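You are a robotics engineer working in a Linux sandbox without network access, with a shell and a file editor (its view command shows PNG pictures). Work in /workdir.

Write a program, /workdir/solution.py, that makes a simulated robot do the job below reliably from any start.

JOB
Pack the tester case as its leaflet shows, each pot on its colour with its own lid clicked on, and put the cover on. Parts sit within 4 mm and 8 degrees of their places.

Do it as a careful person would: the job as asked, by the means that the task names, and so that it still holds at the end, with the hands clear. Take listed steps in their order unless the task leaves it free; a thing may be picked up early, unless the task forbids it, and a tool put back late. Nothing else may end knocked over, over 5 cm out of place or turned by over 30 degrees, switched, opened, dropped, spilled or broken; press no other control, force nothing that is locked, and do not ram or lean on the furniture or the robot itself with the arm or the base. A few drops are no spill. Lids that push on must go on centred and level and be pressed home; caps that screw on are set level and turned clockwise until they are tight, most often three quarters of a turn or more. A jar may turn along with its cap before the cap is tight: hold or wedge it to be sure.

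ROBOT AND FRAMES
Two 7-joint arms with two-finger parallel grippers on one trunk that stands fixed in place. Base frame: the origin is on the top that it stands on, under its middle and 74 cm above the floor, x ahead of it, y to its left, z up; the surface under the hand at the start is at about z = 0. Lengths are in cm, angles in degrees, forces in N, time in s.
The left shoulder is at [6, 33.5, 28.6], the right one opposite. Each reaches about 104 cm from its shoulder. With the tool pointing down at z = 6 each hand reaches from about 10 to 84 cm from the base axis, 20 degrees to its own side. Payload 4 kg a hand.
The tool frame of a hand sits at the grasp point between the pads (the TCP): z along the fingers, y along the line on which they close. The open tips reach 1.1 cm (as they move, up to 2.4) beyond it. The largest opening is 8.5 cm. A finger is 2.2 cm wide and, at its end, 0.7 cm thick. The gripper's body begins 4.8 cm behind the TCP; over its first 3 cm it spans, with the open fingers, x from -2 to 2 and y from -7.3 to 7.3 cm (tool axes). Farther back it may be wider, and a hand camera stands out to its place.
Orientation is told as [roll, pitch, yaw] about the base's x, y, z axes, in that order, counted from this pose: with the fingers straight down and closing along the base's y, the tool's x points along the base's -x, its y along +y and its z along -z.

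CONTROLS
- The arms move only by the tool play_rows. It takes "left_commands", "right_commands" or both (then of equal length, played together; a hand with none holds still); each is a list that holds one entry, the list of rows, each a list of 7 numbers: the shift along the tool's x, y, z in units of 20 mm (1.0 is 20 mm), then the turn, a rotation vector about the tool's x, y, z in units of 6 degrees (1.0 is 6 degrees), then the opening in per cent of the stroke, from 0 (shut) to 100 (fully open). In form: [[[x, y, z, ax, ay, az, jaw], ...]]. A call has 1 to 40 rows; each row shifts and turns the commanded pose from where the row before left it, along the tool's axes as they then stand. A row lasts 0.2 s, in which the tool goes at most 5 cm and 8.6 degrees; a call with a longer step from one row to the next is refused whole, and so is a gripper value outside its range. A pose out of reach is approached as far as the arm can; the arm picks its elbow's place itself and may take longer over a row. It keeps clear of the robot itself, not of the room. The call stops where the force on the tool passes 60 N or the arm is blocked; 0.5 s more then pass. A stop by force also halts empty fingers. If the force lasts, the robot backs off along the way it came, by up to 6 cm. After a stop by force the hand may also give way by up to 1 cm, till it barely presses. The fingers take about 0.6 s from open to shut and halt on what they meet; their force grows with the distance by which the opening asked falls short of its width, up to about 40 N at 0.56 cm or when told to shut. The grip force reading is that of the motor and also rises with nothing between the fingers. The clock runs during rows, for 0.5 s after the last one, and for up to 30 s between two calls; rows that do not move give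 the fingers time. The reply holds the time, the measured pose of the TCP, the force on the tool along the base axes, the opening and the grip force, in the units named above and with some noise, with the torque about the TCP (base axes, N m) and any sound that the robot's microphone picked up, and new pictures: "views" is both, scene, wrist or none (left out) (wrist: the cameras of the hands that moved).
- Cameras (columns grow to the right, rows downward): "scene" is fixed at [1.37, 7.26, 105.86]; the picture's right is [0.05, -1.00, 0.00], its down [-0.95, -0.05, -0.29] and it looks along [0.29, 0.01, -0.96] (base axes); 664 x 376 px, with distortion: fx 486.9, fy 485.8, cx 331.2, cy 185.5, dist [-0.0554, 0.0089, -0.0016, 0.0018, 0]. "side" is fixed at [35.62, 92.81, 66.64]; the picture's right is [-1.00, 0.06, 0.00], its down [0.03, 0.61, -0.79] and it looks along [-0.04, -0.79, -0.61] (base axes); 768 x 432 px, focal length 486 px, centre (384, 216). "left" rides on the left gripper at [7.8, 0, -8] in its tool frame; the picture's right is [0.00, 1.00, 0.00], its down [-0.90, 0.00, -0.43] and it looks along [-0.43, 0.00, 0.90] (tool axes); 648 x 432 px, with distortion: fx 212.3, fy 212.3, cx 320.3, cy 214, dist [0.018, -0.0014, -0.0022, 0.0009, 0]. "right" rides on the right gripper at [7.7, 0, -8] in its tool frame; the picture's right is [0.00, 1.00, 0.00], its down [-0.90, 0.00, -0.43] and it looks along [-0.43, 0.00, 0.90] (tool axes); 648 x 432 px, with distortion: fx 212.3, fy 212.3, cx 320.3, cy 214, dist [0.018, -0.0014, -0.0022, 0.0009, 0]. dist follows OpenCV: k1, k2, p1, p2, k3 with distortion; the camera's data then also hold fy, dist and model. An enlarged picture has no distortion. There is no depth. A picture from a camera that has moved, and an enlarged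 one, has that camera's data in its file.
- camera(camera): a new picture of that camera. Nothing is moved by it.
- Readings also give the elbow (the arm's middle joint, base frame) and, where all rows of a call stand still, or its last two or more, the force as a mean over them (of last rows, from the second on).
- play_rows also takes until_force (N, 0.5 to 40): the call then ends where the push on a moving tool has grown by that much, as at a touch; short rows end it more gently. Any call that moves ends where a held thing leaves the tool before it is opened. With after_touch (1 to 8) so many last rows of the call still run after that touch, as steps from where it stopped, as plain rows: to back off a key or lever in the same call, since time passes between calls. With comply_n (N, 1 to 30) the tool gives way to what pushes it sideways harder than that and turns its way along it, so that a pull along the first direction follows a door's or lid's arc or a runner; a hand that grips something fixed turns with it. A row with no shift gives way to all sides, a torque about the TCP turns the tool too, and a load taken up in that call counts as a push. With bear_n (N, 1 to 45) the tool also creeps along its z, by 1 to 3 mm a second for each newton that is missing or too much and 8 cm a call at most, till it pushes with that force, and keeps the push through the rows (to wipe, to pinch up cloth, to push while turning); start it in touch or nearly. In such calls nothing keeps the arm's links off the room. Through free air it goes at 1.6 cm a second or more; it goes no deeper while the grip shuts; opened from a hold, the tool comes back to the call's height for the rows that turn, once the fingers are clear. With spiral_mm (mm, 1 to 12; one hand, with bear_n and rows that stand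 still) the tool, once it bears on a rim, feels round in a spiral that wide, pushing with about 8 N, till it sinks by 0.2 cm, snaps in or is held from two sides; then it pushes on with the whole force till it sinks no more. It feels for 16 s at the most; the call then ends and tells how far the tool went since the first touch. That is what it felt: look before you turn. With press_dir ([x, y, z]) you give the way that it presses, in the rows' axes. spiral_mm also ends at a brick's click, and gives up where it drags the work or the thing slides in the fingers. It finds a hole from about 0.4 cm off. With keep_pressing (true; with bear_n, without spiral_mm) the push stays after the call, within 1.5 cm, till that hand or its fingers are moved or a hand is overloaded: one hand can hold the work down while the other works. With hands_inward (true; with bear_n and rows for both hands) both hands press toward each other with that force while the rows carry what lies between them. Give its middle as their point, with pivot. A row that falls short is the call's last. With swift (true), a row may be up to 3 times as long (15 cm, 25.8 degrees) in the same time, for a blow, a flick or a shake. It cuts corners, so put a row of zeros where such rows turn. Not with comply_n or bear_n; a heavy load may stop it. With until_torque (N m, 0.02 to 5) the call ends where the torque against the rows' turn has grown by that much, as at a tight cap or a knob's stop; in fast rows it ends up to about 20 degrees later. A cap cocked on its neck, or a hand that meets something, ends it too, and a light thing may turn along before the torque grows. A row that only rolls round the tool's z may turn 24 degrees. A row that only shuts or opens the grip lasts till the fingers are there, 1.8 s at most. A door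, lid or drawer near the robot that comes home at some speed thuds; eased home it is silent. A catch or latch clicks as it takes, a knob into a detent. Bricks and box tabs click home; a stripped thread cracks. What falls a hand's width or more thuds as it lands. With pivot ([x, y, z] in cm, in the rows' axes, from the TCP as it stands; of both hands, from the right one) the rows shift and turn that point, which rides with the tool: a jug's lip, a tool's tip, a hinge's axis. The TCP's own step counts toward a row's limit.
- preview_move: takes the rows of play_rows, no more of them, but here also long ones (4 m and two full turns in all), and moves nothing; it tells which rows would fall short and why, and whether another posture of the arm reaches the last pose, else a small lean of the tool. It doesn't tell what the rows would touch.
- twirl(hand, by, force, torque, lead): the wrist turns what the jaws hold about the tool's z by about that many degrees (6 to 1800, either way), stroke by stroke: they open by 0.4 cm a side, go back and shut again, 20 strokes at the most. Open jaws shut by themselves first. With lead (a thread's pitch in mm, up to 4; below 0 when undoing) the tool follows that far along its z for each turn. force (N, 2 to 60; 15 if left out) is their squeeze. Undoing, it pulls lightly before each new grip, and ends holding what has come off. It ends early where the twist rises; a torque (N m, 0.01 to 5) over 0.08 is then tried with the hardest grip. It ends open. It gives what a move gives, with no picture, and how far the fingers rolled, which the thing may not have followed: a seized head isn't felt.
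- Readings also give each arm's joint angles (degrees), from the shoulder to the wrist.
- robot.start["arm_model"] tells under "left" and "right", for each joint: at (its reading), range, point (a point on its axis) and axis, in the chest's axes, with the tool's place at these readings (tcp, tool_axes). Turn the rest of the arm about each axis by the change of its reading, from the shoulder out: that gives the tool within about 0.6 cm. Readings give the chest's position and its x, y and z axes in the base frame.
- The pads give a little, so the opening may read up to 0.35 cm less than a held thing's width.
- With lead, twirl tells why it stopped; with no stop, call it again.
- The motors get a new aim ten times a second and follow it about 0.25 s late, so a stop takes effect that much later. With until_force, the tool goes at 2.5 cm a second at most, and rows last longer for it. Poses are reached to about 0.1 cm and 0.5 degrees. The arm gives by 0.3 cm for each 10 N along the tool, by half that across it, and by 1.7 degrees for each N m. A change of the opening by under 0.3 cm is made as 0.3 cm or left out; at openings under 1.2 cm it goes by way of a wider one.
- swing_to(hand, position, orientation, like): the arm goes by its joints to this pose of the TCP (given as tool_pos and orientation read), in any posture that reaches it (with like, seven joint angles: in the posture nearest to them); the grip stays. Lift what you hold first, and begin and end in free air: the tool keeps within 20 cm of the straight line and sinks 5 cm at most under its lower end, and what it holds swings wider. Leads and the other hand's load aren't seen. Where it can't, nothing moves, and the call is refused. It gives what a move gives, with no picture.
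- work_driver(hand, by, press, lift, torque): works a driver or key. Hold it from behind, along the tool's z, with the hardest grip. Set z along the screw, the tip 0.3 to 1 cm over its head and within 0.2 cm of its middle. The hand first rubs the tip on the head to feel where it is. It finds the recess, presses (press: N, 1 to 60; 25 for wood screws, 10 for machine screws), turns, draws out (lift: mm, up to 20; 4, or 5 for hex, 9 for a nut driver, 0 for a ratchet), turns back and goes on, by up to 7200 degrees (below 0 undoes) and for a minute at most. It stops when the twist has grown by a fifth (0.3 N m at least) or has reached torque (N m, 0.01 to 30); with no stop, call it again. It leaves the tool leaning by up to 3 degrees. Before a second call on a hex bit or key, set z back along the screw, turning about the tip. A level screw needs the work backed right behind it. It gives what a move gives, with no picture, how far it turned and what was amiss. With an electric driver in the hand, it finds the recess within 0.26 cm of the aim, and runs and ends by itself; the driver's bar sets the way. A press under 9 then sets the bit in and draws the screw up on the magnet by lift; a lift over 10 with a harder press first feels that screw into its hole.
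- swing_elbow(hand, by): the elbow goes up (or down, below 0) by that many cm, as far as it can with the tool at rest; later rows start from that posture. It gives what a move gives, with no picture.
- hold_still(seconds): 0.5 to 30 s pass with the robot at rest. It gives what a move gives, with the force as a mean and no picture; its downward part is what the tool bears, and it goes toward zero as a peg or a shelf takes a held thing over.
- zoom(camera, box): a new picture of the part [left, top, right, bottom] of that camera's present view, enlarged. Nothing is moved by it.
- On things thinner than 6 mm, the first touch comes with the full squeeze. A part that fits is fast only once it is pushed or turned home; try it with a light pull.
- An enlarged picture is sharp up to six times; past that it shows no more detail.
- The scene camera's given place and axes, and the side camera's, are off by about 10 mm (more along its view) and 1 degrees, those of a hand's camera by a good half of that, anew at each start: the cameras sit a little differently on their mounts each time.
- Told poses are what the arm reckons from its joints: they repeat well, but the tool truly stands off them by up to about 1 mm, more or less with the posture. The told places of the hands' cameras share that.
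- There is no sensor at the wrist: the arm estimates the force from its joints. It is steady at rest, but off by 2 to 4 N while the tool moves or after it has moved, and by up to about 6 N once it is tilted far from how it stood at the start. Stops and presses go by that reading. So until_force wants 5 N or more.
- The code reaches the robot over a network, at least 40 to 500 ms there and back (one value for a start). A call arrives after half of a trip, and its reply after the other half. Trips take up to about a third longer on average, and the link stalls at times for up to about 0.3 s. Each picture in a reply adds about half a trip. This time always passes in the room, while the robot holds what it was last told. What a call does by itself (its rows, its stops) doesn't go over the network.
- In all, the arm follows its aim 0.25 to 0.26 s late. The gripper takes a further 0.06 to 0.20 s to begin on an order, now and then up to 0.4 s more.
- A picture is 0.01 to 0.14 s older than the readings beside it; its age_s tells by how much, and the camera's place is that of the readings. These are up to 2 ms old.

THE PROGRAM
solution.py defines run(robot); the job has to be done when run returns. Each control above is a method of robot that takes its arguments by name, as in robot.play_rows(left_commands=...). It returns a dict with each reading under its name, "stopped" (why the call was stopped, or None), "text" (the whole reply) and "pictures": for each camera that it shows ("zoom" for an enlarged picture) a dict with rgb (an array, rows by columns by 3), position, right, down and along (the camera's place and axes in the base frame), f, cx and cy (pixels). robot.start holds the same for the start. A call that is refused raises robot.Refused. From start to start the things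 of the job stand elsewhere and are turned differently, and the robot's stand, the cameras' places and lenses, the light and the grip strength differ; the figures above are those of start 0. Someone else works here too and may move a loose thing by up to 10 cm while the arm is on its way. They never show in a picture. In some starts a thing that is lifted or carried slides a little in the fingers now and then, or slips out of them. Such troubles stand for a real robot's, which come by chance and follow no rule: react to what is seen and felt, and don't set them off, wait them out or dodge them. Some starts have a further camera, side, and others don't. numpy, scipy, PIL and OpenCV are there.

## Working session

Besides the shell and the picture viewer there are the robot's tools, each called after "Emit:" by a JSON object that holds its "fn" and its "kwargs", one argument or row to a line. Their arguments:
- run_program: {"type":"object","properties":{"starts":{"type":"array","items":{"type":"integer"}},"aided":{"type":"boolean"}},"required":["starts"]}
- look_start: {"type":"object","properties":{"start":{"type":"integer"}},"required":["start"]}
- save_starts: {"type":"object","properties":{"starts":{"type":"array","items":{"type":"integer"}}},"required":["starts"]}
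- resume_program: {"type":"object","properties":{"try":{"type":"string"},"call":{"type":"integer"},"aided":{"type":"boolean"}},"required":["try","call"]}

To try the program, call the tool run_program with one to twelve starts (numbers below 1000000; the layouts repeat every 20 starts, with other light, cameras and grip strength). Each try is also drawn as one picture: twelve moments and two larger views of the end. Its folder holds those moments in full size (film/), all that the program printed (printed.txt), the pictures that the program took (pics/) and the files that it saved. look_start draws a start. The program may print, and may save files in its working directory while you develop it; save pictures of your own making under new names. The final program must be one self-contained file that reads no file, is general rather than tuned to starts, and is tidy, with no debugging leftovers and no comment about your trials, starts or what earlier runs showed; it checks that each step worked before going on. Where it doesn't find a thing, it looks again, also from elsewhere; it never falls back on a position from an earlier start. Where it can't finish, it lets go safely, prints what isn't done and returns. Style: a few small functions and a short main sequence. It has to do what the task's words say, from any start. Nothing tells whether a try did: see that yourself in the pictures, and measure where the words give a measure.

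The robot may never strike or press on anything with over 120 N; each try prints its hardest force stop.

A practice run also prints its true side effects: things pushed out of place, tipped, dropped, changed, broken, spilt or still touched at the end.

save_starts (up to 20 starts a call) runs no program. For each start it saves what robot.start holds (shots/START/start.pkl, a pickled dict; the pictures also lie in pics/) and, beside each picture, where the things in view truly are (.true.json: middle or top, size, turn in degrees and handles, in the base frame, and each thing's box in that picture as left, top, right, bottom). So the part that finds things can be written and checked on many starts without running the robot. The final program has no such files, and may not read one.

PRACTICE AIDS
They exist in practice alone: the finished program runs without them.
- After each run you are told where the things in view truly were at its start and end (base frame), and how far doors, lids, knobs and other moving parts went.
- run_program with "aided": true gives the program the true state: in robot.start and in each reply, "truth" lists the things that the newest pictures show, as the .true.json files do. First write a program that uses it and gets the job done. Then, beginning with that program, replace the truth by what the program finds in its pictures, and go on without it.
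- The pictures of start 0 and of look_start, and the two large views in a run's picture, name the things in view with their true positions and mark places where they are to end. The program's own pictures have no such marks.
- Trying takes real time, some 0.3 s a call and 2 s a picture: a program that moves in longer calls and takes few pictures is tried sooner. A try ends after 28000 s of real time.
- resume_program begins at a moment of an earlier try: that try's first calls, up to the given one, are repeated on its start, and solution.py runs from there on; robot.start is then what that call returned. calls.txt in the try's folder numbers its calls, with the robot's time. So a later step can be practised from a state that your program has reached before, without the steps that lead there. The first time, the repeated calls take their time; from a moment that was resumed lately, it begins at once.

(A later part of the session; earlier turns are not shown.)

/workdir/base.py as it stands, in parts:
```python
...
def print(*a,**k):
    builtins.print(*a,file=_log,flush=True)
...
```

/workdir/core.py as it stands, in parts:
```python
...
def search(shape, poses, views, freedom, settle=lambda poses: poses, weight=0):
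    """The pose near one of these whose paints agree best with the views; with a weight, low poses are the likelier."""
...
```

Emit:
{"fn": "run_program", "kwargs": {
  "starts": [60,61,62,66,69,73,74,75,76,77,78,79]
}}

```text
start 60: the program ran to its end; ended at 951 s after 421 calls; force stops 0; side effects: none; picture: runs/028_start60/film.png
truly, at the start (base frame, cm): red tester middle [32.7, -11.7, 2.9], turned -72.0 degrees; orange tester middle [10.4, 15.1, 2.0], turned -40.0 degrees; yellow tester middle [13.6, -23.1, 2.0], turned -15.0 degrees; green tester middle [9.1, 2.3, 2.0], turned 30.0 degrees; blue tester middle [35.6, -1.6, 2.9], turned 72.0 degrees; purple tester middle [14.5, -13.7, 2.0], turned -28.0 degrees; mini roller middle [51.5, 10.0, 3.4], turned 137.0 degrees; mini brush middle [45.7, 26.8, 1.5], turned -88.0 degrees; mini roller middle [45.0, 1.9, 3.4], turned -4.0 degrees; mini brush middle [50.7, 26.8, 1.5], turned -93.0 degrees; swatch book middle [45.0, 46.1, 1.6], turned -36.0 degrees; case cover middle [27.5, 45.0, 5.0], turned 92.0 degrees; red lid middle [33.3, -22.0, 1.5], turned -25.0 degrees; orange lid middle [42.5, -25.4, 1.5], turned -161.0 degrees; yellow lid middle [43.1, -4.3, 1.5], turned -92.0 degrees; green lid middle [44.5, -10.6, 1.5], turned 51.0 degrees
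truly, at the end (base frame, cm): red tester middle [39.1, 23.6, 3.9], turned 148.0 degrees; orange tester middle [38.9, 18.1, 3.9], turned -83.0 degrees; yellow tester middle [38.7, 12.8, 3.9], turned -139.0 degrees; green tester middle [33.6, 23.7, 3.9], turned 15.0 degrees; blue tester middle [33.4, 18.3, 3.9], turned -65.0 degrees; purple tester middle [33.3, 12.9, 3.9], turned -122.0 degrees; mini roller middle [38.6, 7.0, 4.4], turned 122.0 degrees; mini brush middle [24.6, 21.3, 3.9], turned -91.0 degrees; mini roller middle [33.2, 7.2, 4.4], turned -35.0 degrees; mini brush middle [24.1, 10.4, 3.9], turned -92.0 degrees; swatch book middle [28.4, 15.7, 4.0], turned -91.0 degrees; case cover middle [32.0, 15.7, 6.0], turned -92.0 degrees; red lid middle [39.1, 23.6, 5.7], turned 54.0 degrees; orange lid middle [38.9, 18.1, 5.7], turned -157.0 degrees; yellow lid middle [38.7, 12.8, 5.7], turned 136.0 degrees; green lid middle [33.6, 23.7, 5.7], turned -122.0 degrees
The case is packed and covered.

start 61: the program ran to its end; ended at 949 s after 432 calls; force stops 0; side effects: none; picture: runs/028_start61/film.png
truly, at the start (base frame, cm): red tester middle [25.3, -26.1, 2.9], turned 49.0 degrees; orange tester middle [9.9, -7.7, 2.0], turned -68.0 degrees; yellow tester middle [31.4, -24.1, 2.9], turned -21.0 degrees; green tester middle [21.9, -3.4, 2.9], turned 174.0 degrees; blue tester middle [36.4, -4.7, 2.9], turned 161.0 degrees; purple tester middle [12.7, 17.2, 2.0], turned 154.0 degrees; mini roller middle [48.2, 13.3, 3.4], turned -90.0 degrees; mini brush middle [45.7, 26.8, 1.5], turned -88.0 degrees; mini roller middle [48.2, 6.3, 3.4], turned -90.0 degrees; mini brush middle [50.7, 26.8, 1.5], turned -93.0 degrees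; swatch book middle [50.6, 42.4, 1.6], turned 85.0 degrees; case cover middle [27.9, 50.0, 5.0], turned 47.0 degrees; red lid middle [38.3, -22.0, 1.5], turned -123.0 degrees; orange lid middle [36.0, -15.8, 1.5], turned 91.0 degrees; yellow lid middle [50.1, 0.8, 1.5], turned 26.0 degrees; green lid middle [43.3, -28.3, 1.2], turned 16.0 degrees
truly, at the end (base frame, cm): red tester middle [38.4, 24.2, 3.9], turned -98.0 degrees; orange tester middle [38.3, 18.8, 3.9], turned -84.0 degrees; yellow tester middle [38.2, 13.4, 3.9], turned -67.0 degrees; green tester middle [32.9, 24.3, 3.9], turned -102.0 degrees; blue tester middle [32.9, 18.9, 3.9], turned -75.0 degrees; purple tester middle [32.9, 13.5, 3.9], turned 101.0 degrees; mini roller middle [38.2, 7.7, 4.4], turned -106.0 degrees; mini brush middle [23.7, 21.7, 3.9], turned -88.0 degrees; mini roller middle [32.8, 7.7, 4.4], turned -128.0 degrees; mini brush middle [23.6, 10.6, 3.9], turned -90.0 degrees; swatch book middle [27.8, 16.2, 4.0], turned -90.0 degrees; case cover middle [31.5, 16.2, 6.0], turned 90.0 degrees; red lid middle [38.4, 24.2, 5.7], turned -20.0 degrees; orange lid middle [38.3, 18.8, 5.7], turned 136.0 degrees; yellow lid middle [38.2, 13.4, 5.7], turned -102.0 degrees; green lid middle [32.9, 24.3, 5.7], turned -103.0 degrees
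purple pot: the fingers did not close on it
The case is packed and covered.

start 62: the program ran to its end; ended at 1006 s after 447 calls; force stops 0; side effects: none; picture: runs/028_start62/film.png
truly, at the start (base frame, cm): red tester middle [22.0, -31.8, 2.9], turned -126.0 degrees; orange tester middle [7.0, 6.3, 2.0], turned -149.0 degrees; yellow tester middle [26.2, -18.6, 2.9], turned -135.0 degrees; green tester middle [18.0, -25.3, 2.9], turned -149.0 degrees; blue tester middle [29.3, -10.2, 2.9], turned -1.0 degrees; purple tester middle [13.9, -14.0, 2.4], turned 63.0 degrees; mini roller middle [43.2, 8.3, 3.4], turned -90.0 degrees; mini brush middle [29.8, 28.7, 1.5], turned 141.0 degrees; mini roller middle [41.6, 1.3, 3.4], turned 135.0 degrees; mini brush middle [45.7, 21.8, 1.5], turned -93.0 degrees; swatch book middle [43.2, 40.3, 1.6], turned -93.0 degrees; case cover middle [24.8, 46.2, 4.9], turned -173.0 degrees; red lid middle [43.8, -21.9, 1.5], turned -77.0 degrees; orange lid middle [28.1, -24.8, 1.5], turned 163.0 degrees; yellow lid middle [43.7, -8.7, 1.5], turned -90.0 degrees; green lid middle [34.3, -18.4, 1.5], turned -2.0 degrees
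truly, at the end (base frame, cm): red tester middle [34.5, 18.1, 3.9], turned 95.0 degrees; orange tester middle [34.0, 12.7, 3.9], turned 17.0 degrees; yellow tester middle [33.6, 7.4, 3.9], turned 94.0 degrees; green tester middle [29.0, 18.5, 3.9], turned 39.0 degrees; blue tester middle [28.5, 13.1, 3.9], turned 124.0 degrees; purple tester middle [28.1, 7.8, 3.9], turned -158.0 degrees; mini roller middle [27.7, 2.0, 4.4], turned -128.0 degrees; mini brush middle [18.8, 5.7, 3.9], turned -93.0 degrees; mini roller middle [33.1, 1.6, 4.4], turned 117.0 degrees; mini brush middle [19.7, 16.7, 3.9], turned -95.0 degrees; swatch book middle [23.3, 10.8, 4.0], turned -95.0 degrees; case cover middle [27.0, 10.4, 6.0], turned 85.0 degrees; red lid middle [34.5, 18.1, 5.7], turned 70.0 degrees; orange lid middle [34.0, 12.7, 5.7], turned -153.0 degrees; yellow lid middle [33.6, 7.4, 5.7], turned 142.0 degrees; green lid middle [29.0, 18.5, 5.7], turned 176.0 degrees
The case is packed and covered.

start 66: the program ran to its end; ended at 1342 s after 572 calls; force stops 0; side effects: none; picture: runs/028_start66/film.png
truly, at the start (base frame, cm): red tester middle [24.9, -31.3, 1.8], turned 3.0 degrees; orange tester middle [13.2, -11.3, 2.0], turned 143.0 degrees; yellow tester middle [27.2, -18.5, 2.9], turned -130.0 degrees; green tester middle [19.1, -3.1, 2.5], turned 96.0 degrees; blue tester middle [33.9, -2.8, 2.9], turned 157.0 degrees; purple tester middle [19.1, -18.7, 2.4], turned -172.0 degrees; mini roller middle [45.7, 10.1, 3.4], turned -100.0 degrees; mini brush middle [47.0, 32.0, 1.5], turned -94.0 degrees; mini roller middle [51.4, 5.7, 3.4], turned -125.0 degrees; mini brush middle [50.7, 26.8, 1.5], turned -93.0 degrees;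 swatch book middle [48.1, 51.4, 1.6], turned 118.0 degrees; case cover middle [31.7, 44.3, 5.0], turned -90.0 degrees; red lid middle [33.1, -25.9, 1.5], turned -54.0 degrees; orange lid middle [49.2, -9.6, 1.5], turned 7.0 degrees; yellow lid middle [48.7, -3.7, 1.5], turned -90.0 degrees; green lid middle [36.6, -10.0, 1.5], turned -145.0 degrees
truly, at the end (base frame, cm): red tester middle [39.4, 22.7, 3.9], turned 128.0 degrees; orange tester middle [39.0, 17.3, 3.9], turned 115.0 degrees; yellow tester middle [38.5, 12.0, 3.9], turned 103.0 degrees; green tester middle [34.0, 23.2, 3.9], turned 85.0 degrees; blue tester middle [33.5, 17.8, 3.9], turned 9.0 degrees; purple tester middle [33.1, 12.5, 3.9], turned -12.0 degrees; mini roller middle [32.6, 6.7, 4.4], turned -130.0 degrees; mini brush middle [23.8, 10.5, 3.9], turned -95.0 degrees; mini roller middle [38.0, 6.2, 4.4], turned 163.0 degrees; mini brush middle [24.9, 21.2, 3.9], turned -95.0 degrees; swatch book middle [28.4, 15.5, 4.0], turned -95.0 degrees; case cover middle [31.9, 15.1, 6.0], turned 85.0 degrees; red lid middle [39.4, 22.7, 5.7], turned -8.0 degrees; orange lid middle [39.0, 17.3, 5.7], turned 38.0 degrees; yellow lid middle [38.5, 12.0, 5.7], turned 128.0 degrees; green lid middle [34.0, 23.2, 5.7], turned 36.0 degrees
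blue pot: the fingers did not close on it
roller: the case is not to be seen
roller: the case is not to be seen
roller: the case is not to be seen
roller: the case is not to be seen
The case is packed and covered.

start 69: the program ran to its end; ended at 1052 s after 440 calls; force stops 0; side effects: none; picture: runs/028_start69/film.png
truly, at the start (base frame, cm): red tester middle [32.6, -18.2, 2.9], turned 48.0 degrees; orange tester middle [19.0, -9.0, 2.4], turned -68.0 degrees; yellow tester middle [30.8, -25.0, 2.9], turned -58.0 degrees; green tester middle [16.2, 8.4, 2.0], turned 51.0 degrees; blue tester middle [48.8, 18.4, 2.9], turned -21.0 degrees; purple tester middle [23.7, -15.6, 2.9], turned -153.0 degrees; mini roller middle [51.3, 36.8, 3.4], turned 144.0 degrees; mini brush middle [33.7, -3.0, 1.5], turned 79.0 degrees; mini roller middle [48.2, 6.3, 3.4], turned -90.0 degrees; mini brush middle [50.7, 26.8, 1.5], turned -93.0 degrees; swatch book middle [50.2, 51.4, 1.6], turned -79.0 degrees; case cover middle [30.6, 45.5, 5.0], turned 103.0 degrees; red lid middle [39.6, -17.3, 1.5], turned 134.0 degrees; orange lid middle [51.0, -25.9, 1.5], turned -56.0 degrees; yellow lid middle [49.9, -5.1, 1.5], turned 70.0 degrees; green lid middle [42.5, -9.6, 1.5], turned -81.0 degrees
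truly, at the end (base frame, cm): red tester middle [38.5, 23.9, 3.9], turned -155.0 degrees; orange tester middle [38.3, 18.5, 3.9], turned -107.0 degrees; yellow tester middle [38.1, 13.2, 3.9], turned -112.0 degrees; green tester middle [33.1, 24.2, 3.9], turned 129.0 degrees; blue tester middle [32.8, 18.7, 3.9], turned 84.0 degrees; purple tester middle [32.7, 13.4, 3.9], turned 93.0 degrees; mini roller middle [37.9, 7.4, 4.4], turned 99.0 degrees; mini brush middle [24.0, 21.8, 3.9], turned -92.0 degrees; mini roller middle [32.5, 7.6, 4.4], turned -94.0 degrees; mini brush middle [23.3, 10.8, 3.9], turned -92.0 degrees; swatch book middle [27.8, 16.1, 4.0], turned -93.0 degrees; case cover middle [31.4, 16.0, 6.0], turned -92.0 degrees; red lid middle [38.5, 23.9, 5.7], turned 110.0 degrees; orange lid middle [38.3, 18.5, 5.7], turned 21.0 degrees; yellow lid middle [38.1, 13.2, 5.7], turned -72.0 degrees; green lid middle [33.1, 24.2, 5.7], turned 96.0 degrees
The case is packed and covered.

start 73: the program ran to its end; ended at 1138 s after 426 calls; force stops 0; side effects: none; picture: runs/028_start73/film.png
truly, at the start (base frame, cm): red tester middle [18.9, -25.5, 2.4], turned -36.0 degrees; orange tester middle [16.6, 7.1, 2.0], turned 129.0 degrees; yellow tester middle [29.5, -26.3, 2.9], turned -135.0 degrees; green tester middle [7.7, 6.0, 2.0], turned -166.0 degrees; blue tester middle [35.7, -1.5, 2.9], turned -114.0 degrees; purple tester middle [21.9, -19.7, 2.9], turned 0.0 degrees; mini roller middle [46.8, 16.0, 3.4], turned -157.0 degrees; mini brush middle [45.7, 26.8, 1.5], turned -88.0 degrees; mini roller middle [47.0, 8.5, 3.4], turned -162.0 degrees; mini brush middle [50.1, 25.6, 1.5], turned 87.0 degrees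; swatch book middle [48.2, 45.3, 1.6], turned -93.0 degrees; case cover middle [31.7, 44.3, 5.0], turned -90.0 degrees; red lid middle [45.9, -28.0, 1.2], turned -74.0 degrees; orange lid middle [43.1, -13.7, 1.5], turned -108.0 degrees; yellow lid middle [48.7, -3.7, 1.5], turned -90.0 degrees; green lid middle [35.9, -11.0, 1.5], turned 62.0 degrees
truly, at the end (base frame, cm): red tester middle [38.4, 24.4, 3.9], turned 166.0 degrees; orange tester middle [38.2, 19.0, 3.9], turned 107.0 degrees; yellow tester middle [38.0, 13.7, 3.9], turned 39.0 degrees; green tester middle [32.9, 24.6, 3.9], turned -37.0 degrees; blue tester middle [32.8, 19.2, 3.9], turned 16.0 degrees; purple tester middle [32.7, 13.9, 3.9], turned 122.0 degrees; mini roller middle [37.9, 7.9, 4.4], turned -80.0 degrees; mini brush middle [23.5, 11.3, 3.9], turned -91.0 degrees; mini roller middle [32.5, 8.1, 4.4], turned 173.0 degrees; mini brush middle [23.9, 22.3, 3.9], turned -92.0 degrees; swatch book middle [27.8, 16.6, 4.0], turned -92.0 degrees; case cover middle [31.3, 16.4, 6.0], turned 88.0 degrees; red lid middle [38.4, 24.4, 5.7], turned 45.0 degrees; orange lid middle [38.2, 19.0, 5.7], turned -66.0 degrees; yellow lid middle [38.0, 13.7, 5.7], turned 93.0 degrees; green lid middle [32.9, 24.6, 5.7], turned -96.0 degrees
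yellow lid: the fingers did not close on it
The case is packed and covered.

start 74: the program ran to its end; ended at 994 s after 457 calls; force stops 0; side effects: none; picture: runs/028_start74/film.png
truly, at the start (base frame, cm): red tester middle [23.1, -35.2, 2.9], turned 165.0 degrees; orange tester middle [21.2, -14.2, 2.9], turned -117.0 degrees; yellow tester middle [27.1, -12.3, 2.9], turned 16.0 degrees; green tester middle [19.1, -22.2, 2.4], turned -13.0 degrees; blue tester middle [32.7, -13.7, 2.9], turned -81.0 degrees; purple tester middle [13.2, -19.6, 2.0], turned 73.0 degrees; mini roller middle [51.3, -8.7, 3.4], turned 84.0 degrees; mini brush middle [37.1, 21.6, 1.5], turned 160.0 degrees; mini roller middle [51.5, 4.9, 3.4], turned 61.0 degrees; mini brush middle [48.4, 25.2, 1.5], turned -90.0 degrees; swatch book middle [47.9, 45.0, 1.6], turned 78.0 degrees; case cover middle [28.9, 42.2, 4.9], turned -160.0 degrees; red lid middle [45.8, -38.2, 1.2], turned -64.0 degrees; orange lid middle [50.1, -21.9, 1.5], turned 180.0 degrees; yellow lid middle [48.7, -13.7, 1.5], turned -90.0 degrees; green lid middle [38.4, -32.1, 1.5], turned 0.0 degrees
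truly, at the end (base frame, cm): red tester middle [39.7, 14.3, 3.9], turned -16.0 degrees; orange tester middle [39.3, 9.0, 3.9], turned -101.0 degrees; yellow tester middle [38.9, 3.6, 3.9], turned -64.0 degrees; green tester middle [34.3, 14.8, 3.9], turned 179.0 degrees; blue tester middle [33.9, 9.4, 3.9], turned -91.0 degrees; purple tester middle [33.5, 4.0, 3.9], turned -127.0 degrees; mini roller middle [33.1, -1.7, 4.4], turned 53.0 degrees; mini brush middle [25.2, 12.7, 3.9], turned -95.0 degrees; mini roller middle [38.5, -2.1, 4.4], turned 46.0 degrees; mini brush middle [24.2, 1.9, 3.9], turned -93.0 degrees; swatch book middle [28.8, 7.0, 4.0], turned -94.0 degrees; case cover middle [32.3, 6.7, 6.0], turned 85.0 degrees; red lid middle [39.7, 14.3, 5.7], turned 56.0 degrees; orange lid middle [39.3, 9.0, 5.7], turned -153.0 degrees; yellow lid middle [38.9, 3.6, 5.7], turned 168.0 degrees; green lid middle [34.3, 14.8, 5.7], turned -155.0 degrees
swatch book: the case is not to be seen
The case is packed and covered.

start 75: the program ran to its end; ended at 877 s after 414 calls; force stops 0; side effects: none; picture: runs/028_start75/film.png
truly, at the start (base frame, cm): red tester middle [30.7, -45.5, 2.9], turned -5.0 degrees; orange tester middle [6.0, -10.5, 2.0], turned -33.0 degrees; yellow tester middle [30.6, -38.1, 2.9], turned 81.0 degrees; green tester middle [22.3, -40.3, 2.9], turned 133.0 degrees; blue tester middle [35.7, -26.1, 2.9], turned -72.0 degrees; purple tester middle [5.3, -23.1, 2.0], turned 148.0 degrees; mini roller middle [51.6, -7.4, 3.4], turned -143.0 degrees; mini brush middle [45.7, 6.8, 1.5], turned -88.0 degrees; mini roller middle [49.1, -18.7, 3.4], turned -94.0 degrees; mini brush middle [50.7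, 6.8, 1.5], turned -93.0 degrees; swatch book middle [48.2, 25.3, 1.6], turned -93.0 degrees; case cover middle [27.2, 33.1, 4.8], turned 106.0 degrees; red lid middle [38.2, -45.6, 1.5], turned 179.0 degrees; orange lid middle [47.8, -43.1, 1.5], turned 53.0 degrees; yellow lid middle [51.0, -24.1, 1.5], turned -3.0 degrees; green lid middle [42.7, -35.0, 1.5], turned 140.0 degrees
truly, at the end (base frame, cm): red tester middle [38.8, 4.2, 3.9], turned 144.0 degrees; orange tester middle [38.5, -1.1, 3.9], turned -104.0 degrees; yellow tester middle [38.3, -6.5, 3.9], turned 158.0 degrees; green tester middle [33.3, 4.5, 3.9], turned -59.0 degrees; blue tester middle [33.1, -0.9, 3.9], turned -113.0 degrees; purple tester middle [32.9, -6.2, 3.9], turned 138.0 degrees; mini roller middle [38.1, -12.2, 4.4], turned -149.0 degrees; mini brush middle [23.8, -8.9, 3.9], turned -92.0 degrees; mini roller middle [32.7, -12.0, 4.4], turned -126.0 degrees; mini brush middle [24.2, 2.1, 3.9], turned -92.0 degrees; swatch book middle [28.0, -3.4, 4.0], turned -92.0 degrees; case cover middle [31.6, -3.6, 6.0], turned -92.0 degrees; red lid middle [38.8, 4.2, 5.7], turned -33.0 degrees; orange lid middle [38.5, -1.1, 5.7], turned 56.0 degrees; yellow lid middle [38.3, -6.5, 5.7], turned -174.0 degrees; green lid middle [33.3, 4.5, 5.7], turned -42.0 degrees
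The case is packed and covered.

start 76: the program ran to its end; ended at 1063 s after 425 calls; force stops 0; side effects: none; picture: runs/028_start76/film.png
truly, at the start (base frame, cm): red tester middle [32.7, -21.7, 2.9], turned -72.0 degrees; orange tester middle [15.2, 4.8, 2.0], turned 163.0 degrees; yellow tester middle [26.9, -36.6, 2.9], turned 49.0 degrees; green tester middle [3.1, -14.0, 2.0], turned 73.0 degrees; blue tester middle [32.7, -13.7, 2.9], turned -81.0 degrees; purple tester middle [13.3, -14.4, 2.0], turned -66.0 degrees; mini roller middle [51.4, 1.6, 3.4], turned -70.0 degrees; mini brush middle [45.7, 16.8, 1.5], turned -88.0 degrees; mini roller middle [50.6, 9.9, 3.4], turned 125.0 degrees; mini brush middle [50.2, 18.9, 1.5], turned 89.0 degrees; swatch book middle [48.2, 40.5, 1.6], turned 60.0 degrees; case cover middle [27.8, 37.4, 5.0], turned 68.0 degrees; red lid middle [41.2, -36.2, 1.5], turned 102.0 degrees; orange lid middle [46.6, -28.4, 1.5], turned 80.0 degrees; yellow lid middle [44.9, -11.2, 1.5], turned -18.0 degrees; green lid middle [40.4, -19.2, 1.5], turned -2.0 degrees
truly, at the end (base frame, cm): red tester middle [39.6, 12.3, 3.9], turned 162.0 degrees; orange tester middle [39.1, 6.9, 3.9], turned -108.0 degrees; yellow tester middle [38.5, 1.6, 3.9], turned -4.0 degrees; green tester middle [34.1, 12.9, 3.9], turned -40.0 degrees; blue tester middle [33.6, 7.4, 3.9], turned -63.0 degrees; purple tester middle [33.1, 2.2, 3.9], turned 112.0 degrees; mini roller middle [37.9, -4.2, 4.4], turned -17.0 degrees; mini brush middle [23.7, 0.1, 3.9], turned -95.0 degrees; mini roller middle [32.5, -3.6, 4.4], turned -161.0 degrees; mini brush middle [24.9, 11.1, 3.9], turned -97.0 degrees; swatch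 book middle [28.4, 5.2, 4.0], turned -95.0 degrees; case cover middle [32.0, 4.8, 6.0], turned -96.0 degrees; red lid middle [39.6, 12.3, 5.7], turned 58.0 degrees; orange lid middle [39.1, 6.9, 5.7], turned 75.0 degrees; yellow lid middle [38.5, 1.6, 5.7], turned -126.0 degrees; green lid middle [34.1, 12.9, 5.7], turned 177.0 degrees
roller: the fingers did not close on it
The case is packed and covered.

start 77: the program ran to its end; ended at 1372 s after 680 calls; force stops 0; side effects: none; picture: runs/028_start77/film.png
truly, at the start (base frame, cm): red tester middle [32.4, -28.9, 2.4], turned 8.0 degrees; orange tester middle [18.7, -2.1, 2.4], turned -118.0 degrees; yellow tester middle [8.0, -21.6, 2.0], turned 69.0 degrees; green tester middle [13.1, -10.5, 2.0], turned -120.0 degrees; blue tester middle [32.7, -4.9, 2.9], turned 24.0 degrees; purple tester middle [21.9, -13.8, 2.9], turned -38.0 degrees; mini roller middle [48.6, 16.2, 3.4], turned 22.0 degrees; mini brush middle [45.7, 26.8, 1.5], turned -88.0 degrees; mini roller middle [49.6, 9.6, 3.4], turned -123.0 degrees; mini brush middle [50.7, 26.8, 1.5], turned -93.0 degrees; swatch book middle [48.2, 45.3, 1.6], turned -93.0 degrees; case cover middle [27.2, 47.3, 5.0], turned 145.0 degrees; red lid middle [39.7, -19.4, 1.5], turned 165.0 degrees; orange lid middle [46.2, -25.6, 1.5], turned -45.0 degrees; yellow lid middle [48.4, -5.8, 1.5], turned -178.0 degrees; green lid middle [41.5, -9.6, 1.5], turned 142.0 degrees
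truly, at the end (base frame, cm): red tester middle [37.9, 23.8, 3.9], turned 165.0 degrees; orange tester middle [37.8, 18.4, 3.9], turned -88.0 degrees; yellow tester middle [37.7, 13.0, 3.9], turned -88.0 degrees; green tester middle [32.5, 23.9, 3.9], turned 86.0 degrees; blue tester middle [32.4, 18.5, 3.9], turned 8.0 degrees; purple tester middle [32.3, 13.1, 3.9], turned 161.0 degrees; mini roller middle [37.5, 7.3, 4.4], turned 17.0 degrees; mini brush middle [45.7, 26.8, 1.5], turned -88.0 degrees; mini roller middle [32.1, 7.4, 4.4], turned -151.0 degrees; mini brush middle [50.7, 26.8, 1.5], turned -93.0 degrees; swatch book middle [47.0, 11.4, 1.6], turned -90.0 degrees; case cover middle [27.2, 47.3, 5.0], turned 145.0 degrees; red lid middle [37.9, 23.8, 5.7], turned 17.0 degrees; orange lid middle [37.8, 18.4, 5.7], turned 19.0 degrees; yellow lid middle [37.7, 13.0, 5.7], turned 45.0 degrees; green lid middle [32.5, 23.9, 5.7], turned -32.0 degrees
purple pot: the left hand did not get through: stopped in row 3 (left hand): the held thing left the tool; the commanded pose is now the measured one
purple pot: the fingers did not close on it
swatch book: the case is not to be seen
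swatch book: the case is not to be seen
swatch book: the case is not to be seen
swatch book: the case is not to be seen
swatch book: the case is not to be seen
swatch book: the case is not to be seen
swatch book: the case is not to be seen
swatch book: the case is not to be seen
swatch book: the case is not to be seen
swatch book: the case is not to be seen
swatch book: the case is not to be seen
Not done: swatch book, brush, brush, cover

start 78: the program ran to its end; ended at 1008 s after 420 calls; force stops 0; side effects: none; picture: runs/028_start78/film.png
truly, at the start (base frame, cm): red tester middle [18.7, -41.6, 2.9], turned -117.0 degrees; orange tester middle [-2.7, -21.9, 2.0], turned 150.0 degrees; yellow tester middle [27.4, -28.4, 2.9], turned 78.0 degrees; green tester middle [-1.1, -11.1, 2.0], turned 25.0 degrees; blue tester middle [29.0, -20.2, 2.9], turned -160.0 degrees; purple tester middle [8.3, -9.9, 2.0], turned -76.0 degrees; mini roller middle [45.1, 0.7, 3.4], turned -125.0 degrees; mini brush middle [41.3, 15.6, 1.5], turned 94.0 degrees; mini roller middle [34.6, 16.7, 3.4], turned -64.0 degrees; mini brush middle [46.5, 16.4, 1.5], turned 96.0 degrees; swatch book middle [43.3, 38.0, 1.6], turned -78.0 degrees; case cover middle [26.9, 35.9, 5.0], turned -92.0 degrees; red lid middle [37.0, -31.4, 1.5], turned 119.0 degrees; orange lid middle [43.7, -34.7, 1.5], turned -90.0 degrees; yellow lid middle [42.8, -15.3, 1.5], turned 60.0 degrees; green lid middle [38.1, -42.0, 1.5], turned -137.0 degrees
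truly, at the end (base frame, cm): red tester middle [34.3, 8.9, 3.9], turned 112.0 degrees; orange tester middle [34.0, 3.5, 3.9], turned -88.0 degrees; yellow tester middle [33.8, -1.9, 3.9], turned -17.0 degrees; green tester middle [28.8, 9.2, 3.9], turned -9.0 degrees; blue tester middle [28.6, 3.7, 3.9], turned -149.0 degrees; purple tester middle [28.4, -1.7, 3.9], turned 76.0 degrees; mini roller middle [33.5, -7.6, 4.4], turned -141.0 degrees; mini brush middle [19.8, 6.8, 3.9], turned -93.0 degrees; mini roller middle [28.1, -7.3, 4.4], turned -92.0 degrees; mini brush middle [19.0, -4.1, 3.9], turned -93.0 degrees; swatch book middle [23.5, 1.3, 4.0], turned -92.0 degrees; case cover middle [27.0, 1.1, 6.0], turned 88.0 degrees; red lid middle [34.3, 8.9, 5.7], turned 73.0 degrees; orange lid middle [34.0, 3.5, 5.7], turned -112.0 degrees; yellow lid middle [33.8, -1.9, 5.7], turned -36.0 degrees; green lid middle [28.8, 9.2, 5.7], turned 38.0 degrees
The case is packed and covered.

start 79: the program ran to its end; ended at 1137 s after 488 calls; force stops 0; side effects: none; picture: runs/028_start79/film.png
truly, at the start (base frame, cm): red tester middle [6.6, -22.5, 2.0], turned 99.0 degrees; orange tester middle [26.0, -10.4, 2.9], turned 93.0 degrees; yellow tester middle [28.9, -31.8, 1.8], turned -7.0 degrees; green tester middle [14.5, -6.8, 2.0], turned -6.0 degrees; blue tester middle [35.7, -2.9, 2.9], turned -176.0 degrees; purple tester middle [19.0, -17.8, 2.4], turned -158.0 degrees; mini roller middle [50.4, 11.5, 3.4], turned -153.0 degrees; mini brush middle [45.7, 26.8, 1.5], turned -88.0 degrees; mini roller middle [49.4, 18.7, 3.4], turned -109.0 degrees; mini brush middle [50.7, 26.8, 1.5], turned -93.0 degrees; swatch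 book middle [48.2, 45.3, 1.6], turned -93.0 degrees; case cover middle [31.5, 49.0, 5.0], turned 171.0 degrees; red lid middle [43.5, -28.0, 1.2], turned 150.0 degrees; orange lid middle [39.9, -21.5, 1.5], turned 82.0 degrees; yellow lid middle [46.8, 4.7, 1.5], turned -30.0 degrees; green lid middle [51.3, -26.1, 1.5], turned -110.0 degrees
truly, at the end (base frame, cm): red tester middle [38.8, 23.2, 3.9], turned -102.0 degrees; orange tester middle [38.6, 17.7, 3.9], turned 62.0 degrees; yellow tester middle [38.5, 12.4, 3.9], turned 139.0 degrees; green tester middle [33.3, 23.3, 3.9], turned 105.0 degrees; blue tester middle [33.1, 17.8, 3.9], turned -57.0 degrees; purple tester middle [33.1, 12.5, 3.9], turned 28.0 degrees; mini roller middle [33.0, 6.8, 4.4], turned -172.0 degrees; mini brush middle [24.0, 20.8, 3.9], turned -91.0 degrees; mini roller middle [38.4, 6.7, 4.4], turned -124.0 degrees; mini brush middle [23.9, 9.9, 3.9], turned -91.0 degrees; swatch book middle [28.2, 15.2, 4.0], turned -91.0 degrees; case cover middle [31.8, 15.2, 6.0], turned -91.0 degrees; red lid middle [38.8, 23.2, 5.7], turned -72.0 degrees; orange lid middle [38.6, 17.7, 5.7], turned 121.0 degrees; yellow lid middle [38.5, 12.4, 5.7], turned -146.0 degrees; green lid middle [33.3, 23.3, 5.7], turned 41.0 degrees
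The case is packed and covered.
```

```bash
cd /workdir; for s in 77:swatch 66:roller 74:swatch; do d=028_start${s%:*}; echo == $d; awk -v p="PART ${s#*:}" '/^PART/{on=(index($0,p)==1)} on' runs/$d/log.txt | grep -E "^PART|TROUBLE|view|sight|proud" | sed -E 's/ +/ /g' | awk '/^ view/{printf "v%s ",$2; next} {print substr($0,1,150)}' | head -24; done; grep -h proud runs/028_*/log.txt | sed -E 's/.*\] \[ *([-0-9.]+) +([-0-9.]+) +([-0-9.]+) *\]$/\1 \2 \3/' | awk 'NF==3{print int($1*20)/20}' | sort -n | uniq -c
```

```text
== 028_start77
PART swatch book 0 [48.2 45.2 1.6 0. 0. 86.96]
v110 v111 v112  sight [ 0.08 0.01 -0.06] [ 0. 0. -0.] [ 0.98 166.7 0.87] 
v113 v114  sight [-0.03 -0.01 -0.02] [ 0. -0. 0.] [ 0.99 168.05 0.87] 
 proud -0.15 hold [ -0.04 0.03 2.37 0.19 179.72 0.63] [ 0.99 168.05 0.87] case [31.83 15.34 0.09 0. 0. -0.42] [ 0.8 34.14 1. ]
v115 PART swatch book 1 [27.2 15.79 4.03 -0.53 -0.14 88.87]
v116 v117 v118  sight [ 0.04 0.03 -0.05] [ 0. 0. -0.] [ 0.98 167.39 0.88] 
TROUBLE the case is not to be seen
v119 v120  sight [-0. -0.02 0.02] [ 0. -0. 0.] [ 0.96 167.04 0.88] 
v121 v122  sight [-0.01 0.01 0.03] [ 0. -0. 0.] [ 0.95 167.02 0.88] 
 proud 0.01 hold [ 0.06 0.02 2.47 -0.37 -179.71 -0.56] [ 0.95 167.02 0.88] case [31.83 15.34 0.09 0. 0. -0.42] [ 0.22 15.76 0.39]
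PART swatch book 2 None
v123 v124 v125 v126 v127  sight [ 0.01 0.02 -0.05] [ 0. 0. -0.] [ 0.98 166.29 0.89] 
TROUBLE the case is not to be seen
v128 v129  sight [-0.05 0.02 -0.02] [ 0. -0. 0.] [ 0.96 166.43 0.88] 
v130 v131  sight [ 0.01 -0. 0.01] [-0. -0. -0.] [ 0.95 166.53 0.88] 
 proud 0.07 hold [ -0.09 0.03 2.37 0.02 179.98 -0.23] [ 0.95 166.53 0.88] case [31.83 15.34 0.09 0. 0. -0.42] [ 0.17 15.94 0.38]
PART swatch book 3 None
v132 v133 v134 v135 v136  sight [ 0.04 0.05 -0.05] [ 0. -0. -0.] [ 0.98 172.99 0.8 ] 
TROUBLE the case is not to be seen
v137 v138  sight [-0.03 -0.02 0. ] [-0. -0. -0.] [ 0.96 173.19 0.81] 
v139 v140  sight [0.01 0.02 0.01] [ 0. 0. -0.] [ 0.95 173.15 0.82] 
 proud 0.05 hold [ 0.04 0.05 2.36 -179.98 0.07 -0.33] [ 0.95 173.15 0.82] case [31.83 15.34 0.09 0. 0. -0.42] [ 0.23 18.53 0.9 ]
PART swatch book 4 None
v141 v142 v143 v144 v145  sight [ 0.04 -0.02 -0.06] [-0. 0. -0.] [ 0.98 167.33 0.88] 
== 028_start66
PART roller 0 [ 51.39 5.77 3.41 -115.85 137.49 0.52]
v104 v105 v106  sight [ 0.01 -0.04 -0.12] [0. 0. 0.] [ 0.93 67.22 0.34] 
v107 v108  sight [-0.02 -0.01 0.04] [-0. -0. 0.] [ 0.93 67.23 0.3 ] 
 proud 0.04 hold [-0.05 -0.04 2.25 0.11 -0.1 59.82] [ 0.93 67.23 0.3 ] case [31.8 15.43 0.04 0. 0. 0.24] [ 0.87 15.22 1. ]
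v109 PART roller 1 [ 38.75 6.28 4.5 154.05 84.55 1.6 ]
v110 v111 v112  sight [ 0.2 -0.06 -0.01] [-1. 4. 0.] [ 0.94 65.51 0.35] 
TROUBLE the case is not to be seen
v113 v114  sight [ 0.04 -0.02 0.01] [-0. -0. 0.] [ 0.9 65.85 0.23] 
v115 v116  sight [ 0.02 0.04 -0. ] [ 0. -0. 0.] [ 0.87 65.61 0.25] 
 proud 0.12 hold [ 0.28 0.04 2.26 1.41 4.14 59.9 ] [ 0.87 65.61 0.25] case [31.8 15.43 0.04 0. 0. 0.24] [ 0.24 24.05 1. ]
PART roller 2 None
v117 v118 v119 v120 v121  sight [ 0.15 -0.06 -0.11] [-0. 0. 2.] [ 0.92 66.45 0.43] 
TROUBLE the case is not to be seen
v122 v123  sight [-0.06 0.19 0.03] [-0. -0. -0.] [ 0.83 65.95 0.19] 
v124 v125  sight [ 0.01 -0.01 0.02] [-0. -0. 0.] [ 0.71 64.92 0.18] 
 proud 0.06 hold [ 0.01 0.12 2.28 -0.16 -0.57 -178.5 ] [ 0.71 64.92 0.18] case [31.8 15.43 0.04 0. 0. 0.24] [ 0.34 31.79 0.88]
PART roller 3 None
v126 v127 v128 v129 v130  sight [ 0.13 -0.02 -0.09] [ 0. -1. 0.] [ 0.93 71.94 0.41] 
TROUBLE the case is not to be seen
v131 v132  sight [-0.02 0.21 0.03] [-0. -0. 0.] [ 0.8 71.51 0.25] 
v133 v134  sight [ 0.03 -0. -0.04] [-0. 0. -1.] [ 0.74 71.43 0.2 ] 
 proud 0.11 hold [ 0.16 0.15 2.24 0.56 -0.44 -75.88] [ 0.74 71.43 0.2 ] case [31.8 15.43 0.04 0. 0. 0.24] [ 0.13 28.12 1. ]
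PART roller 4 None
v135 v136 v137 v138 v139  sight [ 0.13 -0.03 -0.03] [-0. 0. -0.] [ 0.92 71.53 0.37] 
== 028_start74
PART swatch book 0 [ 47.79 45.15 1.62 0.1 0.16 -102.23]
v103 v104 v105  sight [ 0.04 0.08 -0.05] [-0. -0. -0.] [ 0.97 175.54 0.89] 
v106 v107  sight [-0.01 -0.03 -0.01] [-0. -0. 0.] [ 0.99 174.45 0.89] 
 proud -0.04 hold [ -0.05 0.04 2.35 0.15 179.32 -0.14] [ 0.99 174.45 0.89] case [31.79 5.4 0.04 0. 0. -0.16] [ 0.83 32.15 1. ]
v108 PART swatch book 1 [27.79 6.18 4.02 0.33 0.06 89.1 ]
v109 v110 v111  sight [ 0.05 -0. -0.05] [ 0. -0. 0.] [ 0.98 174.43 0.88] 
TROUBLE the case is not to be seen
v112 v113  sight [ 0.01 -0. -0.01] [ 0. -0. 0.] [ 0.97 174.61 0.87] 
v114 v115  sight [-0.01 -0.01 -0.02] [-0. 0. -0.] [ 0.97 175.27 0.88] 
 proud 0.1 hold [ 0.05 0.02 2.31 0.02 179.47 0.98] [ 0.97 175.27 0.88] case [31.79 5.4 0.04 0. 0. -0.16] [ 0.15 25.15 0.88]
PART swatch book 2 None
v116 v117 v118 v119 v120  sight [ 0.01 0.02 -0.06] [-0. -0. -0.] [ 0.98 174.03 0.89] 
v121 v122  sight [-0. -0. 0.01] [-0. -0. -0.] [ 0.99 174.08 0.89] 
 proud -0.09 hold [ 0.06 0.03 2.36 0.27 179.81 -0.86] [ 0.99 174.08 0.89] case [31.35 5.96 0.07 0. 0. -1.06] [ 0.84 33.72 1. ]
v123       1 0.1
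      5 0.15
      5 0.2
      4 0.25
      1 0.3
      1 0.55
      1 0.6
     13 0.65
     31 0.7
     52 0.75
     67 0.8
     45 0.85
     11 0.9
```

```bash
cd /workdir && awk '/^PART/{on=(index($0,"PART roller 0")==1)} on' runs/028_start66/log.txt | head -26 | sed -E 's/ +/ /g' | cut -c1-200; echo; awk '/^PART/{on=(index($0,"PART swatch book 0")==1)} on' runs/028_start77/log.txt | tail -12| sed -E 's/ +/ /g' | cut -c1-200; grep -h -B1 -A2 "spiral from" runs/028*/log.txt | grep -A2 "spiral from" | python -c "
import sys,re,numpy as np
L=[l for l in sys.stdin if not l.startswith('--')]
for a,b in zip(L,L[1:]):
    if 'spiral from' in a:
        p=np.array([float(x) for x in re.search(r'\[(.*)\]',a)[1].split()]); m=re.search(r'\} \[(.*?)\] .* gap ([\d.]+) (.*)',b); q=np.array(eval(m[1])); print(a.split()[2],(q-p).round(2),m[2],m[3][30:70],end=' | ')
"
```

```text
PART roller 0 [ 51.39 5.77 3.41 -115.85 137.49 0.52]
 [335] 761.7 swing r n=0 [51.39, 5.68, 14.71] [-0.4, 0.1, -129.8] F [-1.7, -0.4, -1.0] gap 0.0 
 [336] 762.7 play_ r n=2 [51.4, 5.82, 14.77] [-0.1, 0.4, -129.8] F [-0.2, -1.4, -2.1] gap 6.0 
 view 104 roller f=369
 found roller 1.46 [51.44 5.71 3.4 ] tilt 180.0 moved 0.08 
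 look 0.4s missing []
 [338] 764.9 play_ r n=2 [51.42, 5.68, 14.72] [-0.1, 0.4, -129.8] F [-0.9, -1.3, -2.3] gap 4.35 
 [339] 769.1 play_ r n=8 {'until_force': 8} [51.43, 5.74, 5.61] [0.2, -0.1, -130.3] F [-2.0, -0.2, -0.8] gap 4.35 
 [340] 770.2 play_ r n=1 [51.44, 5.74, 5.74] [0.2, 0.0, -130.3] F [-2.0, -0.1, -0.6] gap 2.99 
 [341] 771.5 play_ r n=3 [51.45, 5.73, 12.61] [0.2, 0.0, -130.3] F [-1.1, -0.2, -1.5] gap 2.99 
 [342] 775.3 swing r n=0 [38.61, 7.18, 12.67] [0.3, 0.1, -60.1] F [0.9, 0.2, -1.0] gap 2.99 
 [343] 776.3 play_ r n=2 [38.64, 7.19, 12.56] [0.1, -0.3, -59.6] F [-0.6, 0.0, -1.5] gap 2.99 
 view 105 roller f=212
 view 106 roller f=561
 sight [ 0.01 -0.04 -0.12] [0. 0. 0.] [ 0.93 67.22 0.34] 
 [346] 779.3 play_ r n=4 {'until_force': 8} [38.67, 7.2, 8.84] [0.0, -0.3, -59.6] F [-0.8, -0.6, -1.4] gap 2.99 
 view 107 roller f=212
 view 108 roller f=552
 sight [-0.02 -0.01 0.04] [-0. -0. 0.] [ 0.93 67.23 0.3 ] 
 [349] 782.2 play_ r n=14 {'until_force': 6} [38.64, 7.21, 7.91] [0.3, 0.1, -60.1] F [-2.5, -0.1, -1.8] gap 2.99 stopped in row 8 (right hand): the force on the tool changed by as much as was asked; t
 spiral from 1.22 [38.64 7.21 7.91]
 [350] 798.4 play_ r n=2 {'bear_n': 8} [38.48, 6.3, 6.73] [1.2, 0.2, -60.7] F [6.6, 2.4, 5.4] gap 2.96 
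 proud 0.04 hold [-0.05 -0.04 2.25 0.11 -0.1 59.82] [ 0.93 67.23 0.3 ] case [31.8 15.43 0.04 0. 0. 0.24] [ 0.87 15.22 1. ]
 [351] 799.8 play_ r n=1 [38.49, 6.3, 6.73] [1.3, 0.2, -60.7] F [0.8, 0.0, -1.9] gap 3.45 
 [352] 801.2 play_ r n=4 [37.88, 6.11, 15.15] [0.2, 0.2, -60.7] F [-0.8, -0.8, -2.0] gap 3.45 
 view 109 roller f=290

 [377] 801.0 play_ l n=4 {'until_force': 8} [28.26, 15.28, 7.78] [0.0, 0.0, 89.3] F [1.2, 0.1, 0.8] gap 3.0 
 view 113 swatch book f=212
 view 114 swatch book f=338
 sight [-0.03 -0.01 -0.02] [ 0. -0. 0.] [ 0.99 168.05 0.87] 
 [380] 804.4 play_ l n=10 {'until_force': 6} [28.27, 15.31, 6.7] [0.4, -0.1, 89.3] F [-0.2, 0.9, 2.1] gap 3.0 stopped in row 10 (left hand): the force on the tool changed by as much as was asked; the 
 spiral from 0.23 [28.27 15.31 6.7 ]
 [381] 820.4 play_ l n=2 {'bear_n': 8} [27.24, 15.84, 6.32] [-0.2, 2.1, 89.0] F [3.2, -6.1, 8.8] gap 3.0 
 proud -0.15 hold [ -0.04 0.03 2.37 0.19 179.72 0.63] [ 0.99 168.05 0.87] case [31.83 15.34 0.09 0. 0. -0.42] [ 0.8 34.14 1. ]
 [382] 821.8 play_ l n=1 [27.22, 15.84, 6.31] [-0.2, 2.1, 88.9] F [1.1, -1.1, 0.9] gap 3.49 
 [383] 823.1 play_ l n=4 [27.04, 16.28, 14.98] [0.3, 1.7, 89.4] F [1.8, -0.7, 0.8] gap 3.49 
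 view 115 swatch book f=323
 check swatch book 1.82 0.99 [-4.64 0.41 3.94 -0.53 -0.14 89.29] [-3.63 0. 4. ] [ 0.25 27.42 0.66]
1.35 [-0.15 -0.12 -1.43] 3.56 it sank and bears again, or is held from | 0.83 [ 0.13 -0.21 -0.67] 3.72  it sank and bears again, or is held fro | 0.0 [ 0.03  0.41 -0.05] 3.0  | -0.16 [ 0.06  0.04 -0.07] 1.2  | 0.07 [-0.02  0.06 -0.11] 1.2  | -0.03 [-0.56  0.76 -0.01] 3.01  | -0.04 [-0.07  0.06  0.  ] 1.21  | 0.43 [-0.21 -0.18 -0.52] 1.21 it sank and bears again, or is held from | 1.02 [ 0.31 -0.23 -0.86] 3.8  | 0.75 [-0.21 -0.25 -0.71] 3.76  | 0.42 [ 0.07 -0.11 -0.52] 3.01  | -0.06 [ 0.01  0.06 -0.14] 1.21  | 0.24 [ 0.08  1.09 -0.34] 1.21  | 1.22 [-0.16 -0.91 -1.18] 2.96  | -0.07 [-0.02  0.45 -0.08] 2.99  | -0.08 [ 0.07 -0.06 -0.16] 1.19  | 0.08 [-0.02  0.48 -0.06] 1.19  | 0.01 [-0.67  0.67 -0.1 ] 2.99  | 0.0 [ 0.15  0.18 -0.14] 2.99  | 0.37 [-0.16  0.05 -0.54] 1.21  | 0.2 [ 0.02 -0.03 -0.25] 1.21  | 0.87 [ 0.01 -0.12 -0.63] 3.76  it sank and bears again, or is held fro | 0.01 [-0.37  0.73 -0.06] 3.01  | -0.0 [ 0.01  0.1  -0.1 ] 1.2  | 0.64 [-0.17  0.55 -0.68] 1.2  | 0.03 [-0.34  0.78 -0.07] 3.0  | -0.03 [ 0.44  0.8  -0.06] 3.0  | 0.05 [ 0.28  0.23 -0.32] 1.19  | 0.16 [ 0.24  0.   -0.23] 1.19  | -0.08 [-0.49  0.89 -0.1 ] 3.01  | -0.21 [-0.01  0.02 -0.14] 1.21  | -0.11 [ 0.42  0.37 -0.3 ] 1.21  | 0.96 [-0.01 -0.1  -0.6 ] 3.77  it sank and bears again, or is held fro | 0.84 [-0.52 -0.53 -0.68] 3.77  | 0.01 [ 0.01  0.31 -0.07] 2.99  | -0.12 [ 0.06  0.2  -0.17] 1.19  | 0.05 [ 0.35 -0.15 -0.18] 1.19  | 0.23 [-1.03  0.53 -0.38] 3.0  | 0.02 [-0.14  0.92 -0.13] 3.0  | 0.27 [ 0.44  0.31 -0.57] 1.2  | 0.16 [-0.06  0.02 -0.17] 1.2  | 0.8 [-0.21 -0.59 -0.44] 3.75  | 0.46 [-0.28 -0.08 -0.51] 3.01 it sank and bears again, or is held from | -0.12 [-0.06  0.09 -0.14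] 1.21  | 0.26 [ 0.02  0.03 -0.28] 1.21  | 
```

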